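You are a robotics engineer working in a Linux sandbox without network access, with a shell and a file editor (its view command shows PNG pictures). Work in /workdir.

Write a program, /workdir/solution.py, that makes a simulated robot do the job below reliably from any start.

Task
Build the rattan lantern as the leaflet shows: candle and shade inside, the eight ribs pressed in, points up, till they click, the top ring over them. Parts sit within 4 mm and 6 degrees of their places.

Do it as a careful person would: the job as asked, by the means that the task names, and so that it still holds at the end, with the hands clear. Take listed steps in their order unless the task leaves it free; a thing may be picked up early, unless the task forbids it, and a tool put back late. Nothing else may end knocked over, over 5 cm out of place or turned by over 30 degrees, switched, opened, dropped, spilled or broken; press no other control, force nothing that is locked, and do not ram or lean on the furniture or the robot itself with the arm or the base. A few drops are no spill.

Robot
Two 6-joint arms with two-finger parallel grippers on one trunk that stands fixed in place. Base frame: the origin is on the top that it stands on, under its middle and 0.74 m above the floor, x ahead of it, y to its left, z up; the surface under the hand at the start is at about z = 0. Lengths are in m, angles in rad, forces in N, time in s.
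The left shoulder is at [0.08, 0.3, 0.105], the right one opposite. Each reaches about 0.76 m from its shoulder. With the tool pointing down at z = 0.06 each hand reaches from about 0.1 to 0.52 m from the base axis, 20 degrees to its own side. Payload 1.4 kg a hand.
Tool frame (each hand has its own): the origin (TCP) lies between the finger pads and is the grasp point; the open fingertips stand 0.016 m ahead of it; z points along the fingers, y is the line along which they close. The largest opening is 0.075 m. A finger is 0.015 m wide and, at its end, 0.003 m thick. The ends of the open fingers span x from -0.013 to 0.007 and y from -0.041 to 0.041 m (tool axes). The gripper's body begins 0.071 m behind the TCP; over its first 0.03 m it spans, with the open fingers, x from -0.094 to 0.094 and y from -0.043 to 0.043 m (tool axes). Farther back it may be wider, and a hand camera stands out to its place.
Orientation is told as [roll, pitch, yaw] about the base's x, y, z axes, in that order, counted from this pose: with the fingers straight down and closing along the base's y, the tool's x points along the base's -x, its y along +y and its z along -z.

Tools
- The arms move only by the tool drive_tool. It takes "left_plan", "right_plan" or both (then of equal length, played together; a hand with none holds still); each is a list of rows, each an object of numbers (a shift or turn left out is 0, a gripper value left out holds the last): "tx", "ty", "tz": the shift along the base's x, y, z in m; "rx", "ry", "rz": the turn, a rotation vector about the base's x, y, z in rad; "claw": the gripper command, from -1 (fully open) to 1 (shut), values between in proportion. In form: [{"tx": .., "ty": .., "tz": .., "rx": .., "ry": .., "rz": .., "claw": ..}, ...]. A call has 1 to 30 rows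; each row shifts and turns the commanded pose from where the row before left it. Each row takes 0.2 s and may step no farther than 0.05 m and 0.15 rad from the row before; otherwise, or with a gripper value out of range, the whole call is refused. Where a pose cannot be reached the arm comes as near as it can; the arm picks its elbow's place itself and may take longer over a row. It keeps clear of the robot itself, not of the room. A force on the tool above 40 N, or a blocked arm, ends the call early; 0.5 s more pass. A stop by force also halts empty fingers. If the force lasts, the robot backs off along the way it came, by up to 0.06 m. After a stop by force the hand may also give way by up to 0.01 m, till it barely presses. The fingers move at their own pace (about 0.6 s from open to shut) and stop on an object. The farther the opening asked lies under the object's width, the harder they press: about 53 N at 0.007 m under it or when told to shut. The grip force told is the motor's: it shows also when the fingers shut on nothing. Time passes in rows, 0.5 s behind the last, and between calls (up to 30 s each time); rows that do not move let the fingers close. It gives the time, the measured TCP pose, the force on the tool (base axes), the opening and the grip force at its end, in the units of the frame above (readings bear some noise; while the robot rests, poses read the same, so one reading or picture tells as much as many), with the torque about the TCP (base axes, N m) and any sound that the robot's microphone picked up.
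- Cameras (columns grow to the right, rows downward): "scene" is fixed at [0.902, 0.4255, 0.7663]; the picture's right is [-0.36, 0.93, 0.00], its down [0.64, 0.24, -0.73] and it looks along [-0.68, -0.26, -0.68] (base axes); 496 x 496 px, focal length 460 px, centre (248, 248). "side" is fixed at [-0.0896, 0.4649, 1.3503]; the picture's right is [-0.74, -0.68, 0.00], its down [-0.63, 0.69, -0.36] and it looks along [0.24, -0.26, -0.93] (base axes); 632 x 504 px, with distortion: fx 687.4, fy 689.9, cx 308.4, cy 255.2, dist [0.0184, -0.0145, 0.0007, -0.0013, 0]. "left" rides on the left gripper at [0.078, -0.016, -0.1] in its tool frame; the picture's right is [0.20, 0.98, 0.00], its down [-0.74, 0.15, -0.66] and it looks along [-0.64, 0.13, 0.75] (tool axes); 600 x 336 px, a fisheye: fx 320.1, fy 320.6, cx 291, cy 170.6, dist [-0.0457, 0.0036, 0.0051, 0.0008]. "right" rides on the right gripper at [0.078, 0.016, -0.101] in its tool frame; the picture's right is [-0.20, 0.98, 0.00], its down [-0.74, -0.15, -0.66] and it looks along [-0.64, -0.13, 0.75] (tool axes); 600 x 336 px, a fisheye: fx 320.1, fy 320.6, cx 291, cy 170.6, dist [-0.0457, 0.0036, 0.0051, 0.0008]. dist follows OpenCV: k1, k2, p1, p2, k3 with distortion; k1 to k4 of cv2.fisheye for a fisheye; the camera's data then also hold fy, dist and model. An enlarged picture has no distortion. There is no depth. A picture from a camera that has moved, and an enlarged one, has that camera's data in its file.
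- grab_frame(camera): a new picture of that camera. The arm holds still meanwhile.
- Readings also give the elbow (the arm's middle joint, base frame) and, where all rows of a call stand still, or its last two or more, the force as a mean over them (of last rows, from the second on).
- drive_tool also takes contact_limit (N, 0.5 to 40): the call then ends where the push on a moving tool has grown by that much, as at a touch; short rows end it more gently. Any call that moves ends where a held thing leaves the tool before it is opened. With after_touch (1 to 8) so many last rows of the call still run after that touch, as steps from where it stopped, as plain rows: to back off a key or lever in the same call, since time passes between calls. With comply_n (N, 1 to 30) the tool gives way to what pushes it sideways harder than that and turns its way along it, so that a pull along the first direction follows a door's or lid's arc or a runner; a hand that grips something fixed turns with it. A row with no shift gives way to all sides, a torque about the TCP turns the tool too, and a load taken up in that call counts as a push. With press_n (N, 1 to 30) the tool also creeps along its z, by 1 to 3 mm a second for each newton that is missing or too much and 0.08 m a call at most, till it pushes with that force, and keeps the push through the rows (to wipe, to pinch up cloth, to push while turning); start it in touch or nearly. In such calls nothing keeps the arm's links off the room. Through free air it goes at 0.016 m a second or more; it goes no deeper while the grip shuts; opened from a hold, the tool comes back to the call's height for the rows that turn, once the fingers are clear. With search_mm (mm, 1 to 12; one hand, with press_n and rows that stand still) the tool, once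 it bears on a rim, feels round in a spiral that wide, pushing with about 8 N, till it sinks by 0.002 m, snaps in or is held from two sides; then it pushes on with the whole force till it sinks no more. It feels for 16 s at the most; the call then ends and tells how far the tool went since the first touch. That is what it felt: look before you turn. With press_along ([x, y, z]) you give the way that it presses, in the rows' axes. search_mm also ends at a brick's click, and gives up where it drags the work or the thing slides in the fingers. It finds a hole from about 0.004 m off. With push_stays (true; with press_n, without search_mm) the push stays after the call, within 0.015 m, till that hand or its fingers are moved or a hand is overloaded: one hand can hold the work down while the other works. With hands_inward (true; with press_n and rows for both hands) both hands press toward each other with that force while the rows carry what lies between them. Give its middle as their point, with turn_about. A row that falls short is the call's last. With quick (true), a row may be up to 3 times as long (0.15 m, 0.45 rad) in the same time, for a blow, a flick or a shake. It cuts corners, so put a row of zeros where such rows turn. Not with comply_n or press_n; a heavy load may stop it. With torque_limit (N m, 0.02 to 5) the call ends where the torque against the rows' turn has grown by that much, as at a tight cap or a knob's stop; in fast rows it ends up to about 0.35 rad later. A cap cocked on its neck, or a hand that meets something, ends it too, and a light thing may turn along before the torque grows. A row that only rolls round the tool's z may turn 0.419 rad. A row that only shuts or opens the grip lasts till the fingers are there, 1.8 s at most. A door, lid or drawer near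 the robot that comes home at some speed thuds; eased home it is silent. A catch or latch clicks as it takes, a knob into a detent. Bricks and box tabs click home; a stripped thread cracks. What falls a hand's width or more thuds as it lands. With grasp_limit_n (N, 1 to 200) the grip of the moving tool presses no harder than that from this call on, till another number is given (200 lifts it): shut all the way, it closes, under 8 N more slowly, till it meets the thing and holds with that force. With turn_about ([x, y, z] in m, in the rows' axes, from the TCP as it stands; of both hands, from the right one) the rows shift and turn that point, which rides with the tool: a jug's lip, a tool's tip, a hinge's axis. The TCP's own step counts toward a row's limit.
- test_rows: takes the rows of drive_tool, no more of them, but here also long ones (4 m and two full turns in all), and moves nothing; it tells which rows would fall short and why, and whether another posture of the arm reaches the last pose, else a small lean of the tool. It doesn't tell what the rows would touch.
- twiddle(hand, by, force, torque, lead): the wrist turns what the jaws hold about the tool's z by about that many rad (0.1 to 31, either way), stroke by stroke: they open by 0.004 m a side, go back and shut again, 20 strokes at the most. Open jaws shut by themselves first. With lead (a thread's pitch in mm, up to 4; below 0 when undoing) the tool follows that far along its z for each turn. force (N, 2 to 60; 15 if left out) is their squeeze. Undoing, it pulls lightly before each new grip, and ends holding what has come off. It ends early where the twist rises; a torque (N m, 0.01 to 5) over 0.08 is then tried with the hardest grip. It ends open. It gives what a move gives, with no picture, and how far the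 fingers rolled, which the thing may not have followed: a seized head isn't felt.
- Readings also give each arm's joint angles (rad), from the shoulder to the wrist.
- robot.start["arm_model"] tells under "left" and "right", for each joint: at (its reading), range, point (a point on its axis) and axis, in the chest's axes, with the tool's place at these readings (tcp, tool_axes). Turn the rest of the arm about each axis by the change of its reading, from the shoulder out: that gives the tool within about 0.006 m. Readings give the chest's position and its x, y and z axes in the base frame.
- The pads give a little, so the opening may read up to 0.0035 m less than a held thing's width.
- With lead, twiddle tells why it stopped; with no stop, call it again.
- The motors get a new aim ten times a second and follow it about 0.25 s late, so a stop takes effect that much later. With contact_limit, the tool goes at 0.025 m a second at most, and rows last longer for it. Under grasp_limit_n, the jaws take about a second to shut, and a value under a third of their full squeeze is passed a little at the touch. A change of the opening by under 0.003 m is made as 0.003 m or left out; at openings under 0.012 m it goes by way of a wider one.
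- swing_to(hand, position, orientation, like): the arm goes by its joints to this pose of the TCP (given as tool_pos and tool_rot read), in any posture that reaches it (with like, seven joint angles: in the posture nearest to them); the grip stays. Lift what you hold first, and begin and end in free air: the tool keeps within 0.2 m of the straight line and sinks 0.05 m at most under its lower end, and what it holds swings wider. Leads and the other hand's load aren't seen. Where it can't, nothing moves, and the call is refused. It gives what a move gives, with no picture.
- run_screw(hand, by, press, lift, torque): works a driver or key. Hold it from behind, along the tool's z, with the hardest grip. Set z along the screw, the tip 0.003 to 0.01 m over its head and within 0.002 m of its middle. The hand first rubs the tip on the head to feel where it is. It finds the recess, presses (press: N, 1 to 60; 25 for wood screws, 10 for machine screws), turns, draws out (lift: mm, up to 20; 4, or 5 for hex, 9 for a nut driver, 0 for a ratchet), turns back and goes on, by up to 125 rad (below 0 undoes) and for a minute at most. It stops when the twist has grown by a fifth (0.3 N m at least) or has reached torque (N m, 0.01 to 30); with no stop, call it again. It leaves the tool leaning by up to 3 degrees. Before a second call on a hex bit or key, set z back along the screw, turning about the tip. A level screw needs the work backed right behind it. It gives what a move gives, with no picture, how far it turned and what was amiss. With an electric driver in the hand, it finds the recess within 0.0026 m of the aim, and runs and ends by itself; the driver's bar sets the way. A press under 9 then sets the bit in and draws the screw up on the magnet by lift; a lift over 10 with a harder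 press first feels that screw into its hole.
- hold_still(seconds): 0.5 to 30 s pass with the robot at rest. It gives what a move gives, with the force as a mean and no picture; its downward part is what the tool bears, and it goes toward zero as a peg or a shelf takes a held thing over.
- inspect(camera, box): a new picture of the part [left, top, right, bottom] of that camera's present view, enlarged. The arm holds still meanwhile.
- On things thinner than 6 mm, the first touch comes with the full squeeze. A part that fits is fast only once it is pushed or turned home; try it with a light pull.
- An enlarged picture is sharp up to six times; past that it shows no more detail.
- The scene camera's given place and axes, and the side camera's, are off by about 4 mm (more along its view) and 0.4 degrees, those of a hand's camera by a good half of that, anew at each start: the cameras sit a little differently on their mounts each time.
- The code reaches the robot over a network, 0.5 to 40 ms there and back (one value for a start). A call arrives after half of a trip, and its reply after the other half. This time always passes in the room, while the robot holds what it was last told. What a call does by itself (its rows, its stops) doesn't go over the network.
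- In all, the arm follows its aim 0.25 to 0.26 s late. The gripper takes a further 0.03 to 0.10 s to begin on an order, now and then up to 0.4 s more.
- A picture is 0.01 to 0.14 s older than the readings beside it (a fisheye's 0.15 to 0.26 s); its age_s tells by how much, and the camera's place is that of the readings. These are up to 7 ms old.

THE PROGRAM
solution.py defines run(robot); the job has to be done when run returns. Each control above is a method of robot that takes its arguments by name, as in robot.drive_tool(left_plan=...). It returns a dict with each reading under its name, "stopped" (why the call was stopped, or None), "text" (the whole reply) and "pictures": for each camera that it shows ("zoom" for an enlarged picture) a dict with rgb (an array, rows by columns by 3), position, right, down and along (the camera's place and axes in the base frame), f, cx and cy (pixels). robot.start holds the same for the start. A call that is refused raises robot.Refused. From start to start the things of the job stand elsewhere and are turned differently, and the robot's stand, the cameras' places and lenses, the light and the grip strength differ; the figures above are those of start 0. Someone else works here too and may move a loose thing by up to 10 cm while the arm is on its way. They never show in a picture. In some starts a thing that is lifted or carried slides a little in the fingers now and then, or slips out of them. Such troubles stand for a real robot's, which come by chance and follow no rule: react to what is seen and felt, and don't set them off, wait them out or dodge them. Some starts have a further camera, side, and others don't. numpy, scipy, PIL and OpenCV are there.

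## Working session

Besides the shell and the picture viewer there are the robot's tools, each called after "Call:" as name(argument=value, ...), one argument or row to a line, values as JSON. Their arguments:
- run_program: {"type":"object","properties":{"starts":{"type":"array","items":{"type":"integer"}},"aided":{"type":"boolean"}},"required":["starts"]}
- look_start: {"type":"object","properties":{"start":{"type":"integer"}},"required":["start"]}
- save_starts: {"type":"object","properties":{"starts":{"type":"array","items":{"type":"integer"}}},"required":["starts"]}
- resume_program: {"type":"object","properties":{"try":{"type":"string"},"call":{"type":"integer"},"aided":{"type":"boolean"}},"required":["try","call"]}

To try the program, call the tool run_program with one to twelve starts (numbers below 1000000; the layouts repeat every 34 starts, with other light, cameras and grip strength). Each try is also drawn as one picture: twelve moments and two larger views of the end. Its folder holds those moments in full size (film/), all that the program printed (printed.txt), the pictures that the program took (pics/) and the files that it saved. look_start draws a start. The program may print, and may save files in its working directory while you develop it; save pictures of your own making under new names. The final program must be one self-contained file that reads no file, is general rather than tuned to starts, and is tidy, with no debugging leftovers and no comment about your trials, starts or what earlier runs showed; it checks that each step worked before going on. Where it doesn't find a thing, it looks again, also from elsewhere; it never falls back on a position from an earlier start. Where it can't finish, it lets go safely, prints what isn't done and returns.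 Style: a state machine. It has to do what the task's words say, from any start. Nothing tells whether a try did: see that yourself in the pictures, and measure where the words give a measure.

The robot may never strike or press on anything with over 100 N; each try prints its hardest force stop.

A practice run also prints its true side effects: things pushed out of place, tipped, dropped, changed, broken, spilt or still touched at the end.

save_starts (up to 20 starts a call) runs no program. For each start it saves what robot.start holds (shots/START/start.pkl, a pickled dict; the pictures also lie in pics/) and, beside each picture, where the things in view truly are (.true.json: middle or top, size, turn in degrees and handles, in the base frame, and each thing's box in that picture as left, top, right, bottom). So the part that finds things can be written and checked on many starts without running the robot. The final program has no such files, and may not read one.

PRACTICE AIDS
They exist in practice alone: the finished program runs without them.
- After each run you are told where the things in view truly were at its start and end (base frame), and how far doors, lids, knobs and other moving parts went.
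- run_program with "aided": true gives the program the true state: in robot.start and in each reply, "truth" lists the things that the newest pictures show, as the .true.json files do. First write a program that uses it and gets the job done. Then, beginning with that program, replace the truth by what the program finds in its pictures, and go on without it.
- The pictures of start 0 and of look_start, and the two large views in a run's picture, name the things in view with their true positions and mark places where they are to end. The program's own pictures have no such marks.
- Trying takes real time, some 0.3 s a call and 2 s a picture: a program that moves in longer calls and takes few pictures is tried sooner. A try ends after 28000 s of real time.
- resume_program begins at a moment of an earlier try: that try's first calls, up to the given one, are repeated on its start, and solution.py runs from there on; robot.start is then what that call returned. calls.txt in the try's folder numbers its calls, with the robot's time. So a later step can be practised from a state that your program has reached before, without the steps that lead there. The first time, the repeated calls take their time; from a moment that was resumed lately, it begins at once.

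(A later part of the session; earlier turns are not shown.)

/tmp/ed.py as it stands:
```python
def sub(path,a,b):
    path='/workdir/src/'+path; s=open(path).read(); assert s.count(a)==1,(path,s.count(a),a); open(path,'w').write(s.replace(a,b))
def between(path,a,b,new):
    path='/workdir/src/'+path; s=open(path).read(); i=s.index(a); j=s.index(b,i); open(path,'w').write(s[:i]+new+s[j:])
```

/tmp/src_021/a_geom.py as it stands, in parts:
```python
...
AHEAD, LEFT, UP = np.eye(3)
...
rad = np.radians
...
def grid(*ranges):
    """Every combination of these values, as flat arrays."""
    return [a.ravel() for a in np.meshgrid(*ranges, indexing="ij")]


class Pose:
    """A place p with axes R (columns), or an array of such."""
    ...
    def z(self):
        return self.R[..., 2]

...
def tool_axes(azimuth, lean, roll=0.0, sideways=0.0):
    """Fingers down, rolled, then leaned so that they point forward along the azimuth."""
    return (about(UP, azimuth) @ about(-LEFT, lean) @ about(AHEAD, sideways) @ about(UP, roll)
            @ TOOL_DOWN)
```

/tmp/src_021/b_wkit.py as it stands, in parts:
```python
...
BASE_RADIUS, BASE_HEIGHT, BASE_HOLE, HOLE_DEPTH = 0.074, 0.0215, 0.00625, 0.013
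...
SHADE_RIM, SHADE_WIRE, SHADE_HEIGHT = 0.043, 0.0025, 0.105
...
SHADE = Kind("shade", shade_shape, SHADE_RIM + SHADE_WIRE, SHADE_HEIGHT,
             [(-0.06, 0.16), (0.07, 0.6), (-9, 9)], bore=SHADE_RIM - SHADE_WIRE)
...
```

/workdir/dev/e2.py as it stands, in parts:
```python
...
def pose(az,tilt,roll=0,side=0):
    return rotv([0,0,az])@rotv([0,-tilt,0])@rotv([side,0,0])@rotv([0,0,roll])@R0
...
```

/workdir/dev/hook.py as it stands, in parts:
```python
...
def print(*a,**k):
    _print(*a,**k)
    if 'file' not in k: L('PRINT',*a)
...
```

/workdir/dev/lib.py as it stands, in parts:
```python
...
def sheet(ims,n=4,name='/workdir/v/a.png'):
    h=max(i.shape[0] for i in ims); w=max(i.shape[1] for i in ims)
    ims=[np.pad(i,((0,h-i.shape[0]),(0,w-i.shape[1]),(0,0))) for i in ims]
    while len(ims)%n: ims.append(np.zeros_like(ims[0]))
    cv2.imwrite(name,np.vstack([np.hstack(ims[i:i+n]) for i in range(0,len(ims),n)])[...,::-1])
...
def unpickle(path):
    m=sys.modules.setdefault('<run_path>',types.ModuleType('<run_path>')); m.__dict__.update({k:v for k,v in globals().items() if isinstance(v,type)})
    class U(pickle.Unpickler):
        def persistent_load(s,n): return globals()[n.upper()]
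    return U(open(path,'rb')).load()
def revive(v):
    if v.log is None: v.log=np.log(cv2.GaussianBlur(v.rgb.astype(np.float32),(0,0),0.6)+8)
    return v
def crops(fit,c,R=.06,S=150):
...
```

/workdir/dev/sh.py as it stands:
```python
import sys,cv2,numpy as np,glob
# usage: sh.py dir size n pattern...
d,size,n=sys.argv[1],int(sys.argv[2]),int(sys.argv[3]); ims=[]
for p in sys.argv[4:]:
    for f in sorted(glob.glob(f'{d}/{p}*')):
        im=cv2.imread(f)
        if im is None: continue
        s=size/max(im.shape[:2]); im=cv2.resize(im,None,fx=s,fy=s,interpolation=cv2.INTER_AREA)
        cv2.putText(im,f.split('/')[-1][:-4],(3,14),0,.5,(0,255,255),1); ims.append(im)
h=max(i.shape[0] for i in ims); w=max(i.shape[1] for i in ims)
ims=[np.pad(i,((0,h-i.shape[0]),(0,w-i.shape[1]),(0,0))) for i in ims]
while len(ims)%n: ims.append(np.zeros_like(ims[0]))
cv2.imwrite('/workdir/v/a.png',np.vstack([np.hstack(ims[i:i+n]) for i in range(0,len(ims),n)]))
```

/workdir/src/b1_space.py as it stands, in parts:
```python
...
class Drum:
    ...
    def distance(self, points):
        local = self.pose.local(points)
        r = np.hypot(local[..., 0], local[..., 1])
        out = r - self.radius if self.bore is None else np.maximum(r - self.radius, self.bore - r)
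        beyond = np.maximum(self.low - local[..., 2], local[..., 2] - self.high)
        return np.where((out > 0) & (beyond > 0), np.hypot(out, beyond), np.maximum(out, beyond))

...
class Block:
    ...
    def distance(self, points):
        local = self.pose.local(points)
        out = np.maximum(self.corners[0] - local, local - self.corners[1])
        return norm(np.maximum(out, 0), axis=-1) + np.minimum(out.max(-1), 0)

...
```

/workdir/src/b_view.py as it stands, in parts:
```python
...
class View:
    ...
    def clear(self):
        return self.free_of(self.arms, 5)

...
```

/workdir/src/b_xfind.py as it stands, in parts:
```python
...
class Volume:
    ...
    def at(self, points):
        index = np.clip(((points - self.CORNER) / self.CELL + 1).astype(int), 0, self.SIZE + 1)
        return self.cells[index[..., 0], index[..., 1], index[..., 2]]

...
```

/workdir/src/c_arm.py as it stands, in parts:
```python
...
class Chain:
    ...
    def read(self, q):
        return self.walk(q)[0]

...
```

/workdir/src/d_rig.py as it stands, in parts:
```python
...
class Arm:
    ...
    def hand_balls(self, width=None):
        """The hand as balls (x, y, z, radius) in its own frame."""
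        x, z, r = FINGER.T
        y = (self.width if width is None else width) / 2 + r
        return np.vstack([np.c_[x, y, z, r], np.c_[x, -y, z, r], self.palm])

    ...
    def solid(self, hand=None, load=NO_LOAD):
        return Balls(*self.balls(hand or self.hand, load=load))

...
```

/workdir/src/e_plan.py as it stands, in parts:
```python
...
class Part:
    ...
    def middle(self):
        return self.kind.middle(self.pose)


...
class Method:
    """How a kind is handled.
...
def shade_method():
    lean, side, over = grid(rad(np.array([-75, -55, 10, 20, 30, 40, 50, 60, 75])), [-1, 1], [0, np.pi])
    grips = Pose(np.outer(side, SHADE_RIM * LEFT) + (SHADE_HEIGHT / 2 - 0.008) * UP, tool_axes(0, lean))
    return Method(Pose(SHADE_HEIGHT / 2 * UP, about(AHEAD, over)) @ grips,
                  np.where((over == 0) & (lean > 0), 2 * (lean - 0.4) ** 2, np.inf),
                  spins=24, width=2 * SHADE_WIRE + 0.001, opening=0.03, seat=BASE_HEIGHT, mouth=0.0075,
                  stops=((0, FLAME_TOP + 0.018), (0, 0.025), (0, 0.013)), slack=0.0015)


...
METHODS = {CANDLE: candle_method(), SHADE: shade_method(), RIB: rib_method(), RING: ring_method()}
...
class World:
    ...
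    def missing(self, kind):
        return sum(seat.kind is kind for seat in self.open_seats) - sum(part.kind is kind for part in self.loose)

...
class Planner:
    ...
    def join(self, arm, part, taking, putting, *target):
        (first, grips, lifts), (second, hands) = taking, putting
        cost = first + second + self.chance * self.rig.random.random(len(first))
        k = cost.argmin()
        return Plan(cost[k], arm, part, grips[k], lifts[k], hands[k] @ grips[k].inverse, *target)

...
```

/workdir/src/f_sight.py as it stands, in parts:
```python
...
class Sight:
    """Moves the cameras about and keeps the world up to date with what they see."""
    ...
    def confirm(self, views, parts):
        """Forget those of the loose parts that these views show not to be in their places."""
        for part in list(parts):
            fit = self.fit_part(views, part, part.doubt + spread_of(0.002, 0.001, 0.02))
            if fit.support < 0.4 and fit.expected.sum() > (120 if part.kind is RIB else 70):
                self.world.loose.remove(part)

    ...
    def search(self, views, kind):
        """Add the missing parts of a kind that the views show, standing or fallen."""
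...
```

```bash
cd /workdir; cat dev/mock.py | head -40; cat dev/mc.py; cat > /tmp/t1.py <<'E'
exec(open('/workdir/dev/lib.py').read())
job,_,_=unpickle('/workdir/runs/025_start53/st_156_choose.pkl'); arm=job.rig.arms['left']
for kind,m in METHODS.items():
    B=arm.hand_balls(m.opening); sol=kind.solid(Pose(np.zeros(3))); out=[]
    for k in range(len(m.costs)):
        g=m.grips[k]; d=min((sol.distance((g@Pose([0,0,-b])).at(B[:,:3]))-B[:,3]).min() for b in np.linspace(0,.075,31))
        out.append((round(180-np.degrees(g.tilt)) *int(np.sign(g.z[0]+1e-9)),round(float(d)*1e3,1)))
    print(kind.name,sorted(set(out)))
E
python3 /tmp/t1.py
```

```text
exec(open('/workdir/dev/lib.py').read())
class FakeRobot:
    Refused=KeyError
    def __init__(s,n): s.start=start_of(n)
def fake(n):
    J=Job(FakeRobot(n)); T=truth_of(n); W=J.sight.world=World(Pose([*T['base']['centre'][:2],BOARD])); J.sight.surveyed=True
    def add(kind,c,z0,axis=UP): W.loose.append(Part(kind,Pose(np.array(c)-z0*axis,swing(UP,axis))))
    c=np.array(T['candle']['centre']); add(CANDLE,c+[0,0,.001],.0375,UP if c[2]>.03 else heading(rad(float(os.environ.get('HEAD',180)))))
    add(SHADE,T['shade']['centre'],.0525); add(RING,T['ring']['centre'],.008)
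    for r in T['ribs']: add(RIB,r['centre'],.0745)
    W.note_racks(); return J
def put(arm,hand): arm.q=arm.angles_for(hand)
if __name__=='__main__':
  for n in map(int,sys.argv[1:]):
    J=fake(n); W=J.world; print('==',n); k=0
    while W.open_seats and k<16 and len(W.built)<int(os.environ.get('N',11)):
        t=time.time(); k+=1
        try: J.choose()
        except Trouble as e: print(e); break
        P=J.plan; kind=P.part.kind
        a=P.arm; part=P.part; h=part.pose@P.grip; g=P.goal@P.grip; t1=time.time()
        put(a.other,a.other.rests()[0]); a.other.width=0; a.width=METHODS[kind].width
        put(a,lifted(part.pose,h,P.lift)); a.load=kind.balls(P.grip.inverse); W.loose.remove(part)
        way=a.route(g.shifted(P.stops[0]),W.obstacles()+[TABLE]); a.load=NO_LOAD
        print(f'{kind.name:6s}{a.side[0]} c{P.cost:.1f} from',np.round((part.pose.p-W.base.p)[:2],2),f'hole {np.degrees(bearing(P.goal.p-W.base.p)):4.0f} lean {180-np.degrees(P.grip.tilt):.0f} lift {P.lift} q5,6',np.degrees(a.linkage.inverse(h)[0][4:]).round()-[90,0],np.degrees(a.linkage.inverse(g)[0][4:]).round()-[90,0],
          f'gap {1e3*a.clearance(h,W.obstacles(part),METHODS[kind].opening):.0f} {1e3*a.clearance(g,W.obstacles(part),a.width+.012):.0f} vias',None if way is None else len(way),f't {t1-t:.1f} {time.time()-t1:.1f}','' if P.seat else f'ASIDE {P.goal.p} {P.goal.z}')
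        if P.seat: W.open_seats.remove(P.seat); W.built.append(P.seat)
        else: part.pose=P.goal; W.loose.append(part)
__name__='x'
exec(open('/workdir/dev/mock.py').read())
kind=globals()[sys.argv[1].upper()]; lying=int(sys.argv[2]); rnd=np.random.default_rng(int(os.environ.get('SEED',1))); res=[]
def why(J,part):
    W=J.world; m=METHODS[part.kind]; out=[]
    for a in J.rig.arms.values():
        c=pickings(W,a,part,m.grips)[0]
        if np.isfinite(c).any(): out.append(f'{a.side[0]} picks {np.flatnonzero(np.isfinite(c))} places {len(W.free_places(part,J.rig.random))}'); continue
        hands=part.pose@spun(part,part.pose,m.grips); ps=[hands,hands@APPROACH,hands.shifted(.05*UP)]
        room=np.min([a.linkage.inverse(h)[1] for h in ps],0); ok=(room>.1)&(hands.z[...,2]<-.6)
        if not ok.any(): out.append(f'{a.side[0]} reach'); continue
        obs=W.obstacles(part); g=np.min([a.clearance(h[ok],obs,m.opening) for h in ps],0); k=g.argmax()
        cs,r=a.balls(hands[ok][k],m.opening); hts=cs[:,2]-r
        out.append(f'{a.side[0]} n{ok.sum()} gap {g[k]*1e3:.0f} low {hts[9:49].min()*1e3:.0f} {hts[49:].min()*1e3:.0f}')
    return out
for it in range(int(sys.argv[3])):
    n=int(rnd.choice([0,2,5,12,19,26,28])); J=fake(n); W=J.world
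    stage={CANDLE:0,SHADE:1,RIB:int(rnd.integers(2,10)),RING:10}[kind]
    if kind is RIB:
        rs=W.open_seats[2:10]; o=rnd.permutation(8) if os.environ.get('PERM') else np.argsort([-s.pose.p[0]-s.pose.p[1]*(1 if n!=12 else 1) for s in rs]); W.open_seats[2:10]=[rs[k] for k in o]
    for s in list(W.open_seats[:stage]):
        W.open_seats.remove(s); W.built.append(s); W.loose.remove([p for p in W.loose if p.kind is s.kind][0])
    for p in [p for p in W.loose if p.kind is kind]: W.loose.remove(p)
    while True:
        c=W.base.p+rnd.uniform([-.17,-.4,0],[.14,.42,0]); c[2]=(BOARD if c[0]>W.base.p[0]-.13 else 0)+(kind.radius if lying else kind.height/2)
        R=about(heading(rnd.uniform(-np.pi,np.pi)),lying*np.pi/2); pose=Pose(c,R)@Pose(-kind.height/2*UP); b=kind.balls(pose)
        if (nearest(W.obstacles()+[a.column for a in J.rig.arms.values()],b[:,:3])-b[:,3]).min()>0.003: break
    part=Part(kind,pose); W.loose.append(part); steps=[]; t=time.time()
    J.setbacks=1
    for k in range(4):
        try: J.choose()
        except Trouble: steps.append('FAIL'); break
        P=J.plan; steps.append(f'{P.arm.side[0]}{P.cost:.1f}/{180-np.degrees(P.grip.tilt):.0f}')
        if P.seat: break
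        part.pose=P.goal
    else: steps.append('FAIL')
    res.append(len(steps) if steps[-1]!='FAIL' else 0)
    if res[-1]!=1: print(n,stage,(c-W.base.p)[:2],round(np.degrees(bearing(pose.z))),steps,f'{time.time()-t:.0f}s',why(J,part) if not res[-1] else '',flush=True)
print(kind.name,lying,np.bincount(res))
candle [(-115, 10.0), (-90, 10.0), (-65, 10.0), (-60, 10.0), (-45, 10.0), (-30, 10.0), (-15, 10.0), (0, 10.1), (15, 10.0), (30, 10.0), (45, 10.0), (60, 10.0), (65, 10.0), (75, 10.0), (90, 10.0), (115, 10.0)]
shade [(-125, -6.3), (-105, -8.5), (-75, -8.5), (-55, -6.3), (10, 6.7), (20, 8.9), (30, 10.1), (40, 8.3), (50, 5.3), (60, 1.1), (75, -6.5), (105, -6.5), (120, 1.1), (130, 5.3), (140, 8.3), (150, 10.1), (160, 8.9), (170, 6.7)]
rib [(-115, 10.2), (-90, 10.2), (-65, 10.2), (10, 10.2), (17, 10.2), (24, 10.2), (31, 10.2), (38, 10.2), (45, 10.2), (52, 10.2), (55, 10.2), (59, 10.2), (65, 10.2), (66, 10.2), (80, 10.2), (90, 10.2), (115, 10.2)]
ring [(10, 7.8), (20, 8.1), (30, 8.5), (40, 7.8), (50, 7.2)]
```

```bash
cd /workdir; cat > /tmp/t1.py <<'E'
exec(open('/workdir/dev/lib.py').read())
job,_,_=unpickle('/workdir/runs/025_start53/st_156_choose.pkl'); arm=job.rig.arms['left']
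sol=SHADE.solid(Pose(np.zeros(3)))
for opening in .03,.045,.06:
  B=arm.hand_balls(opening)
  for depth in .008,.003,-.002:
    out=[]
    for lean in range(-70,91,10):
        g=Pose(SHADE_RIM*LEFT+(SHADE_HEIGHT-depth)*UP,tool_axes(0,rad(lean)))
        d=min((sol.distance((g@Pose([0,0,-b])).at(B[:,:3]))-B[:,3]).min() for b in np.linspace(0,.075,31))
        out.append(f'{lean}:{d*1e3:.0f}')
    print(opening,depth,' '.join(out))
E
python3 /tmp/t1.py
```

```text
0.03 0.008 -70:-9 -60:-8 -50:-6 -40:-6 -30:-6 -20:-5 -10:1 0:5 10:7 20:9 30:10 40:8 50:5 60:1 70:-4 80:-9 90:-9
0.03 0.003 -70:-9 -60:-6 -50:-6 -40:-6 -30:-6 -20:0 -10:5 0:6 10:9 20:10 30:10 40:10 50:8 60:5 70:0 80:-5 90:-9
0.03 -0.002 -70:-6 -60:-6 -50:-6 -40:-6 -30:-1 -20:5 -10:7 0:9 10:10 20:10 30:11 40:10 50:10 60:9 70:5 80:-0 90:-6
0.045 0.008 -70:-9 -60:-7 -50:-6 -40:-7 -30:-6 -20:-3 -10:2 0:8 10:12 20:14 30:16 40:13 50:9 60:4 70:-2 80:-9 90:-9
0.045 0.003 -70:-9 -60:-7 -50:-6 -40:-6 -30:-4 -20:0 -10:7 0:11 10:14 20:17 30:17 40:16 50:12 60:8 70:2 80:-4 90:-9
0.045 -0.002 -70:-9 -60:-7 -50:-6 -40:-5 -30:-1 -20:5 -10:11 0:14 10:16 20:17 30:17 40:17 50:16 60:12 70:7 80:1 90:-6
0.06 0.008 -70:-9 -60:-9 -50:-8 -40:-7 -30:-5 -20:-1 -10:4 0:10 10:16 20:19 30:21 40:17 50:11 60:5 70:-2 80:-8 90:-8
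0.06 0.003 -70:-8 -60:-9 -50:-8 -40:-5 -30:-2 -20:2 -10:8 0:14 10:18 20:21 30:23 40:20 50:15 60:9 70:3 80:-4 90:-8
0.06 -0.002 -70:-8 -60:-9 -50:-6 -40:-3 -30:0 -20:6 -10:12 0:17 10:20 20:23 30:23 40:23 50:19 60:14 70:8 80:1 90:-6
```

```bash
cd /workdir; cat > /tmp/e3.py <<'E'
exec(open('/tmp/ed.py').read())
between('e_plan.py','''    lean, side, over = grid(rad(np.array([-75''','''    return Method(Pose(SHADE_HEIGHT / 2''','''    lean, side, over = grid(rad(np.array([0, 10, 20, 30, 40, 50, 60, 68])), [-1, 1], [0, np.pi])
    height = SHADE_HEIGHT / 2 - np.where(lean < 1, 0.008, 0.003)
    grips = Pose(np.outer(side, SHADE_RIM * LEFT) + np.outer(height, UP), tool_axes(0, lean))
''')
sub('e_plan.py','''np.where((over == 0) & (lean > 0), 2 * (lean - 0.4) ** 2, np.inf)''','''np.where(over, np.inf, 3 * (lean - 0.45) ** 2)''')
sub('e_plan.py','''opening=0.03, seat=BASE_HEIGHT, mouth=0.0075''','''opening=0.042, seat=BASE_HEIGHT, mouth=0.0075''')
E
python3 /tmp/e3.py; python3 dev/mc.py shade 1 40 2>&1 | tail -32 | cut -c1-170;  sed -n '/c881\]   plan/,/c936\] PRINT/p' runs/025_start38/log.txt | grep "rib\|refind\|PRINT" | grep -v "STATE" | sed -E 's/ sd \[.*//; s/^\[ *[0-9]+ //; s/( (le|ri|sc|si)[0-9]+\/[0-9]+){6,}/ .../' | cut -c1-200 | tail -22
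```

```text
12 1 [-0.16  0.22] -151 ['l3.2/112', 'l1.6/50'] 1s 
28 1 [-0.12  0.27] 13 ['FAIL'] 1s ['l reach', 'r n10 gap -40 low -4 19']
28 1 [0.04 0.35] 49 ['r3.7/170', 'l2.3/60'] 1s 
0 1 [-0.09  0.23] 29 ['FAIL'] 0s ['l reach', 'r reach']
26 1 [-0.08  0.21] 165 ['r6.5/112', 'l2.2/60'] 1s 
12 1 [0.09 0.1 ] -43 ['r3.8/112', 'l2.8/68'] 1s 
5 1 [-0.05  0.25] 40 ['l4.5/120', 'l1.6/50'] 1s 
0 1 [-0.13 -0.36] 159 ['FAIL'] 1s ['l n23 gap -10 low -4 19', 'r n6 gap -5 low 44 86']
19 1 [-0.03  0.38] 17 ['FAIL'] 0s ['l reach', 'r reach']
19 1 [-0.14  0.09] -175 ['r6.1/120', 'l1.7/50'] 1s 
2 1 [-0.16 -0.33] -121 ['l4.1/120', 'l1.8/40'] 1s 
0 1 [-0.15 -0.32] 1 ['r24.3/140', 'l3.2/112', 'l1.7/40'] 2s 
12 1 [-0.14  0.36] 132 ['r4.2/120', 'l2.6/68'] 1s 
2 1 [-0.16  0.26] 60 ['FAIL'] 0s ['l n1 gap -40 low -10 1', 'r reach']
2 1 [-0.15 -0.23] 84 ['r5.0/140', 'l2.5/60'] 1s 
2 1 [-0.11 -0.2 ] -82 ['FAIL'] 0s ['l reach', 'r n21 gap -11 low 39 52']
5 1 [-0.16  0.28] 28 ['FAIL'] 0s ['l n2 gap -22 low 14 40', 'r n2 gap -76 low -13 10']
5 1 [-0.11 -0.11] -116 ['l2.5/112', 'l1.9/50'] 1s 
28 1 [-0.1  -0.14] -126 ['FAIL'] 0s ['l n30 gap -3 low 8 41', 'r reach']
0 1 [-0.14 -0.23] -8 ['FAIL'] 0s ['l n30 gap -15 low 48 71', 'r n33 gap -0 low -1 32']
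0 1 [-0.12  0.22] -140 ['FAIL'] 0s ['l reach', 'r reach']
5 1 [0.05 0.39] -15 ['l2.7/112', 'l1.4/40'] 2s 
shade 1 [10 18 11  1]
c904]    f572 rib 0.25 sc14/37 si8/52 at [367.2, 383.6, -7.5] d [4.0, 10.3, -5.6] tilt [-18.5, -48.4]
c904]    f573 rib 0.32 sc14/44 si22/71 at [325.3, 255.8, 77.4] d [7.3, 6.8, 10.7] tilt [14.4, 45.6]
c904]    f574 rib 0.32 le10/13 sc20/48 si15/81 at [341.0, 307.3, 13.5] d [1.5, 7.2, 4.7] tilt [-13.4, -29.7]
c904]    f575 rib 0.28 le4/26 ri12/47 sc17/64 si31/93 at [388.1, 386.7, 35.2] d [14.1, 4.6, 19.3] tilt [-24.1, -50.7]
c904]    f576 rib 0.35 sc17/64 si28/68 at [307.4, 253.0, 66.2] d [-9.3, -7.8, -14.6] tilt [24.6, 48.2]
c904]    f577 rib 0.30 le0/14 ri7/22 sc26/89 si32/92 at [324.6, 261.3, 25.0] d [3.0, 1.5, -0.6] tilt [24.8, 51.3]
c904]    f578 rib 0.32 le4/7 ri5/7 sc30/90 si24/92 at [373.4, 385.0, 41.8] d [-2.0, -11.9, -6.0] tilt [-22.7, -52.2]
c936]    cand rib [(0.09, [396, 166, 7], 1), (0.06, [390, 225, -2], 1), (0.06, [354, 89, 5], 0), (0.06, [259, 182, 11], 0), (0.06, [369, 87, 0], 1), (0.05, [316, 252, 11], 0), (0.05, [313, 238, 10], 0
c936]    f580 rib 0.33 ... at [394.1, 159.2, 7.6] d [-2.2, -6.9, 0.3] tilt [-0.5, 0.8]
c936]    f581 rib 0.22 ... at [377.6, 220.2, 2.9] d [-12.6, -5.1, 5.4] tilt [2.9, 4.8]
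c936]    f582 rib 0.26 ... at [359.7, 68.1, 6.2] d [6.2, -20.6, 0.7] tilt [-0.2, 13.5]
c936]    f583 rib 0.25 ... at [241.5, 185.5, 0.7] d [-17.8, 3.5, -10.0] tilt [13.7, -0.6]
c936]    cand rib [(0.35, [366, -17, 11], 86), (0.29, [374, -189, 2], 72), (0.26, [368, -15, 11], 75), (0.21, [368, -112, 17], 83), (0.21, [362, -115, 12], 71), (0.2, [373, -14, 1], 57), (0.18, [372, 
c936]    f584 rib 0.64 ... at [363.2, -14.7, 17.9] d [-2.6, 2.4, 7.3] tilt [0.1, -57.3]
c936]    f585 rib 0.65 ... at [363.7, -164.0, 18.1] d [0.6, 1.7, -3.4] tilt [0.2, 57.3]
c936]    f586 rib 0.60 ... at [366.2, -198.9, 14.4] d [-7.9, -9.5, 12.3] tilt [-2.0, 57.2]
c936]    f587 rib 0.63 ... at [361.0, -57.1, 21.8] d [16.0, -6.3, -26.6] tilt [1.1, -57.3]
c936]    f588 rib 0.57 ... at [366.0, -12.0, 13.4] d [-2.4, 2.7, 2.1] tilt [-3.6, -56.8]
c936]    f589 rib 0.58 ... at [358.2, -158.6, 28.3] d [15.1, -1.9, -20.4] tilt [3.0, 56.9]
c936]    f590 rib 0.42 ... at [365.8, -124.6, 13.9] d [-1.9, -12.5, -3.0] tilt [-6.0, 56.2]
c936]    f591 rib 0.36 ... at [359.4, 35.0, 24.2] d [12.6, 0.8, -11.1] tilt [1.4, -57.3]
c936] PRINT choose: no arm can take the rib as it lies
```

```bash
cd /workdir; cat > dev/t17.py <<'E'
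exec(open('/workdir/dev/lib.py').read())
# usage: t17.py KIND views.pkl... : run the search, show the best fits
kind=globals()[sys.argv[1].upper()]; ims=[]; LOG=[]
fp=Sight.try_guess
def f2(s,views,part,g):
    f=fp(s,views,part,g); LOG.append((part,f)); return f
Sight.try_guess=f2
for f in sys.argv[2:]:
    vs,W=unpickle(f); vs=[revive(v) for v in vs]; S=Sight(None); S.world=W; LOG.clear(); t=time.time()
    S.confirm(vs,[p for p in W.loose if p.kind is kind]) if os.environ.get('CONF') else 0
    old=list(W.loose); m=W.missing(kind)
    if m: S.search(vs,kind)
    print(f[5:],len(vs),'missing',m,'found',[(np.round(p.middle*1e3).astype(int).tolist(),round(np.degrees(p.pose.tilt))) for p in W.loose if p not in old],f'{time.time()-t:.0f}s')
    LOG.sort(key=lambda x:-x[1].proof)
    print('    ',' '.join(f"{np.round(kind.middle(x.pose)*1e3).astype(int).tolist()}t{np.degrees(x.pose.tilt):.0f} p{x.proof:.2f} s{x.support:.2f};".replace(', ',',') for g,x in LOG[:int(os.environ.get('N',3))]),flush=True)
    for g,x in LOG[:int(os.environ.get('SHOW',0))]:
        c=crops(x,kind.middle(x.pose),.1,240)[:8]; ims+=c+[c[0]*0]*(8-len(c))
if ims: sheet(ims,8)
E
SHOW=2 python3 dev/t17.py rib runs/025_start38/views_{904,936}.pkl; python3 - <<'E'
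exec(open('/workdir/dev/lib.py').read())
vs,W=unpickle('/workdir/runs/025_start38/views_936.pkl'); print(W.base.p,[r.pose.p for r in W.racks])
E
sed -n '/c772\] STATE choose/,/c885\] PRINT/p' runs/025_start38/log.txt | grep "plan\|PRINT" | cut -c1-150
```

```text
025_start38/views_904.pkl 6 missing 1 found [] 9s
     [377,119,77]t0 p0.34 s0.62; [324,269,75]t35 p0.31 s0.32; [357,328,33]t84 p0.29 s0.30;
025_start38/views_936.pkl 22 missing 1 found [([365, -89, 14], 90)] 35s
     [365,-89,14]t90 p0.81 s0.72; [361,-87,22]t85 p0.74 s0.55; [364,-126,17]t87 p0.72 s0.62;
[0.33 0.15 0.01] [array([ 0.3 , -0.04,  0.  ]), array([ 0.38, -0.04,  0.  ]), array([ 0.3 , -0.21,  0.  ]), array([ 0.38, -0.1 , -0.  ]), array([ 0.3 , -0.16,  0.  ]), array([ 0.29, -0.1 ,  0.  ]), array([ 0.38, -0.16,  0.  ]), array([ 0.38, -0.21,  0.  ])]
[1573 c772]   plan c3.2 left part [310.7, 282.0, 14.8] lean 55 lift 0.08 goal [-57.0, -0.3, 8.5] seat True q [55.0, -39.0, 137.0, 37.0, 126.0, 30.0]
[1625 c812]   plan c3.7 left part [326.8, -29.5, 11.1] lean 65 lift 0.12 goal [115.4, -115.2, 5.8] seat False q [44.0, 25.0, 97.0, 41.0, 109.0, 39.0]
[1642 c829] PRINT The rib is laid down, to be taken anew.
[1643 c829]   plan c3.5 right part [442.5, 34.3, 14.8] lean 55 lift 0.12 goal [0.3, -57.0, 8.5] seat True q [45.0, 13.0, 97.0, 25.0, 55.0, -30.0]
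[1699 c881]   plan c20.4 right part [444.0, -115.7, 10.6] lean 115 lift 0.12 goal [4.6, -138.4, 5.8] seat False q [49.0, 26.0, 97.0, 34.0, 98.0, 17.0]
[1703 c885] PRINT approach: the rib is not where it was seen
```

View /workdir/v/a.png

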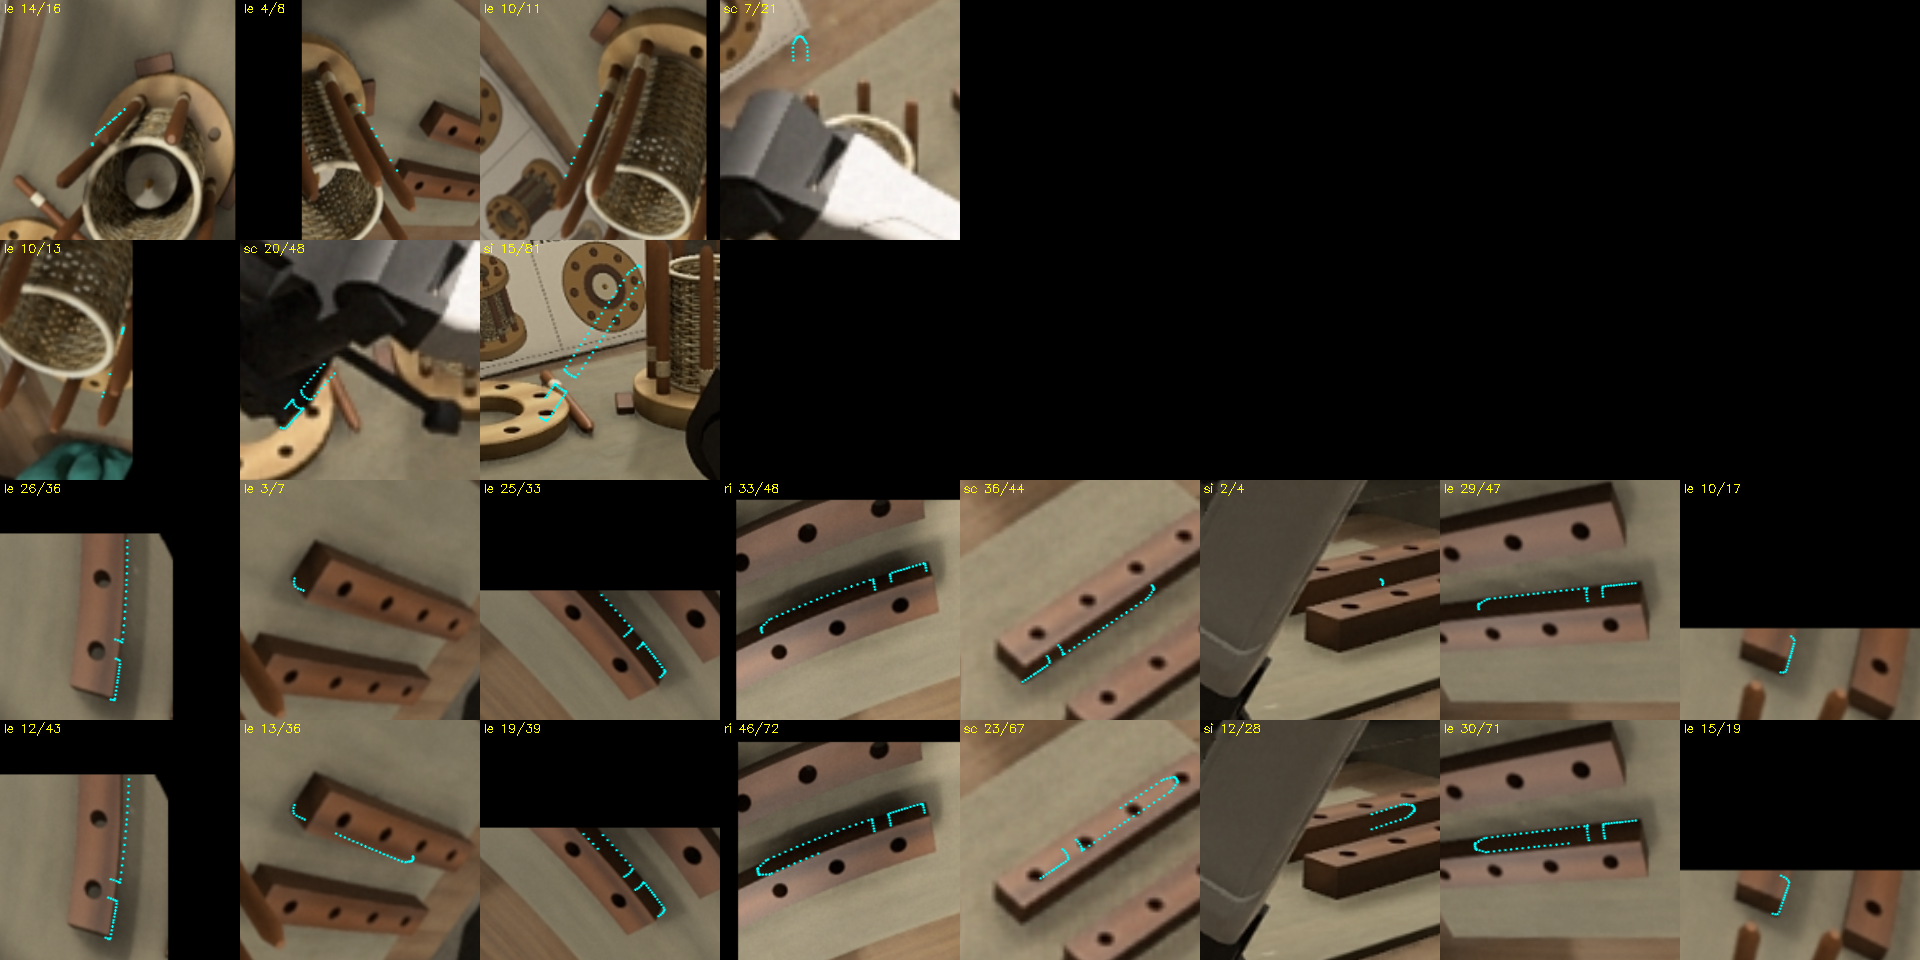

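```bash
cd /workdir; rm -f /tmp/x/*; for f in f102 f134 f136 f138 f157; do cp runs/025_start53/${f}_shade_0.jpg /tmp/x/a$f.jpg; done; grep -B2 "shade is not where\|shade is not in" runs/025_start{38,62}/log.txt | cut -c1-170
```

```text
runs/025_start38/log.txt-[ 390 c174]    f115 shade 0.40 le34/84 at [155.0, 357.2, 46.8] d [-10.6, 13.3, 0.3] tilt [-5.3, -57.1] sd [0.8, 0.5, 0.7, 10.6]
runs/025_start38/log.txt-[ 390 c174]   refind False 0.0
runs/025_start38/log.txt:[ 390 c175] PRINT grasp: the shade is not in the fingers
--
runs/025_start38/log.txt-[ 599 c228]    f152 shade 0.40 le40/102 at [167.3, 255.4, 47.3] d [-0.6, -0.6, 1.5] tilt [-10.7, 56.3] sd [1.1, 0.7, 0.6, 15.7]
runs/025_start38/log.txt-[ 600 c228]    f153 shade 0.39 le39/102 at [167.5, 255.6, 47.3] d [-0.3, -0.4, 1.5] tilt [-10.9, 56.2] sd [1.2, 0.7, 0.6, 16.8]
runs/025_start38/log.txt:[ 600 c228] PRINT approach: the shade is not where it was seen
--
runs/025_start62/log.txt-[ 310 c136]    f84 shade 0.16 le16/102 at [256.0, 359.0, 13.3] d [2.7, -0.7, 4.0] tilt [1.0, -0.7] sd [1.4, 1.3, 0.8, 6.5]
runs/025_start62/log.txt-[ 311 c136]    f85 shade 0.12 le12/104 at [241.9, 368.7, 9.0] d [-11.5, 9.0, -0.3] tilt [1.1, -0.2] sd [1.9, 1.5, 1.0, 10.4]
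runs/025_start62/log.txt:[ 311 c136] PRINT approach: the shade is not where it was seen
--
runs/025_start62/log.txt-[1307 c484]    f267 shade 0.38 le47/124 at [427.1, 56.8, 52.0] d [-3.9, -2.5, -2.3] tilt [56.1, 11.6] sd [0.5, 0.9, 0.6, 78.7]
runs/025_start62/log.txt-[1307 c484]    f268 shade 0.36 le45/125 at [422.8, 53.1, 50.8] d [-8.2, -6.3, -3.5] tilt [56.7, 6.5] sd [0.5, 1.0, 0.8, 81.7]
runs/025_start62/log.txt:[1307 c484] PRINT approach: the shade is not where it was seen
--
runs/025_start62/log.txt-[1365 c510]    f296 shade 0.40 le26/67 at [554.9, 89.9, 53.6] d [20.7, 9.2, 2.0] tilt [-56.9, -6.6] sd [0.8, 0.9, 1.6, 81.3]
runs/025_start62/log.txt-[1365 c510]   refind False 0.0
runs/025_start62/log.txt:[1366 c511] PRINT grasp: the shade is not in the fingers
```

```bash
cd /workdir; for f in f115 f152; do cp runs/025_start38/${f}_shade_0.jpg /tmp/x/b$f.jpg; done; for f in f267; do cp runs/025_start62/${f}_shade_0.jpg /tmp/x/c$f.jpg; done; python3 dev/sh.py /tmp/x 450 4 ""
```

```text
(no output)
```

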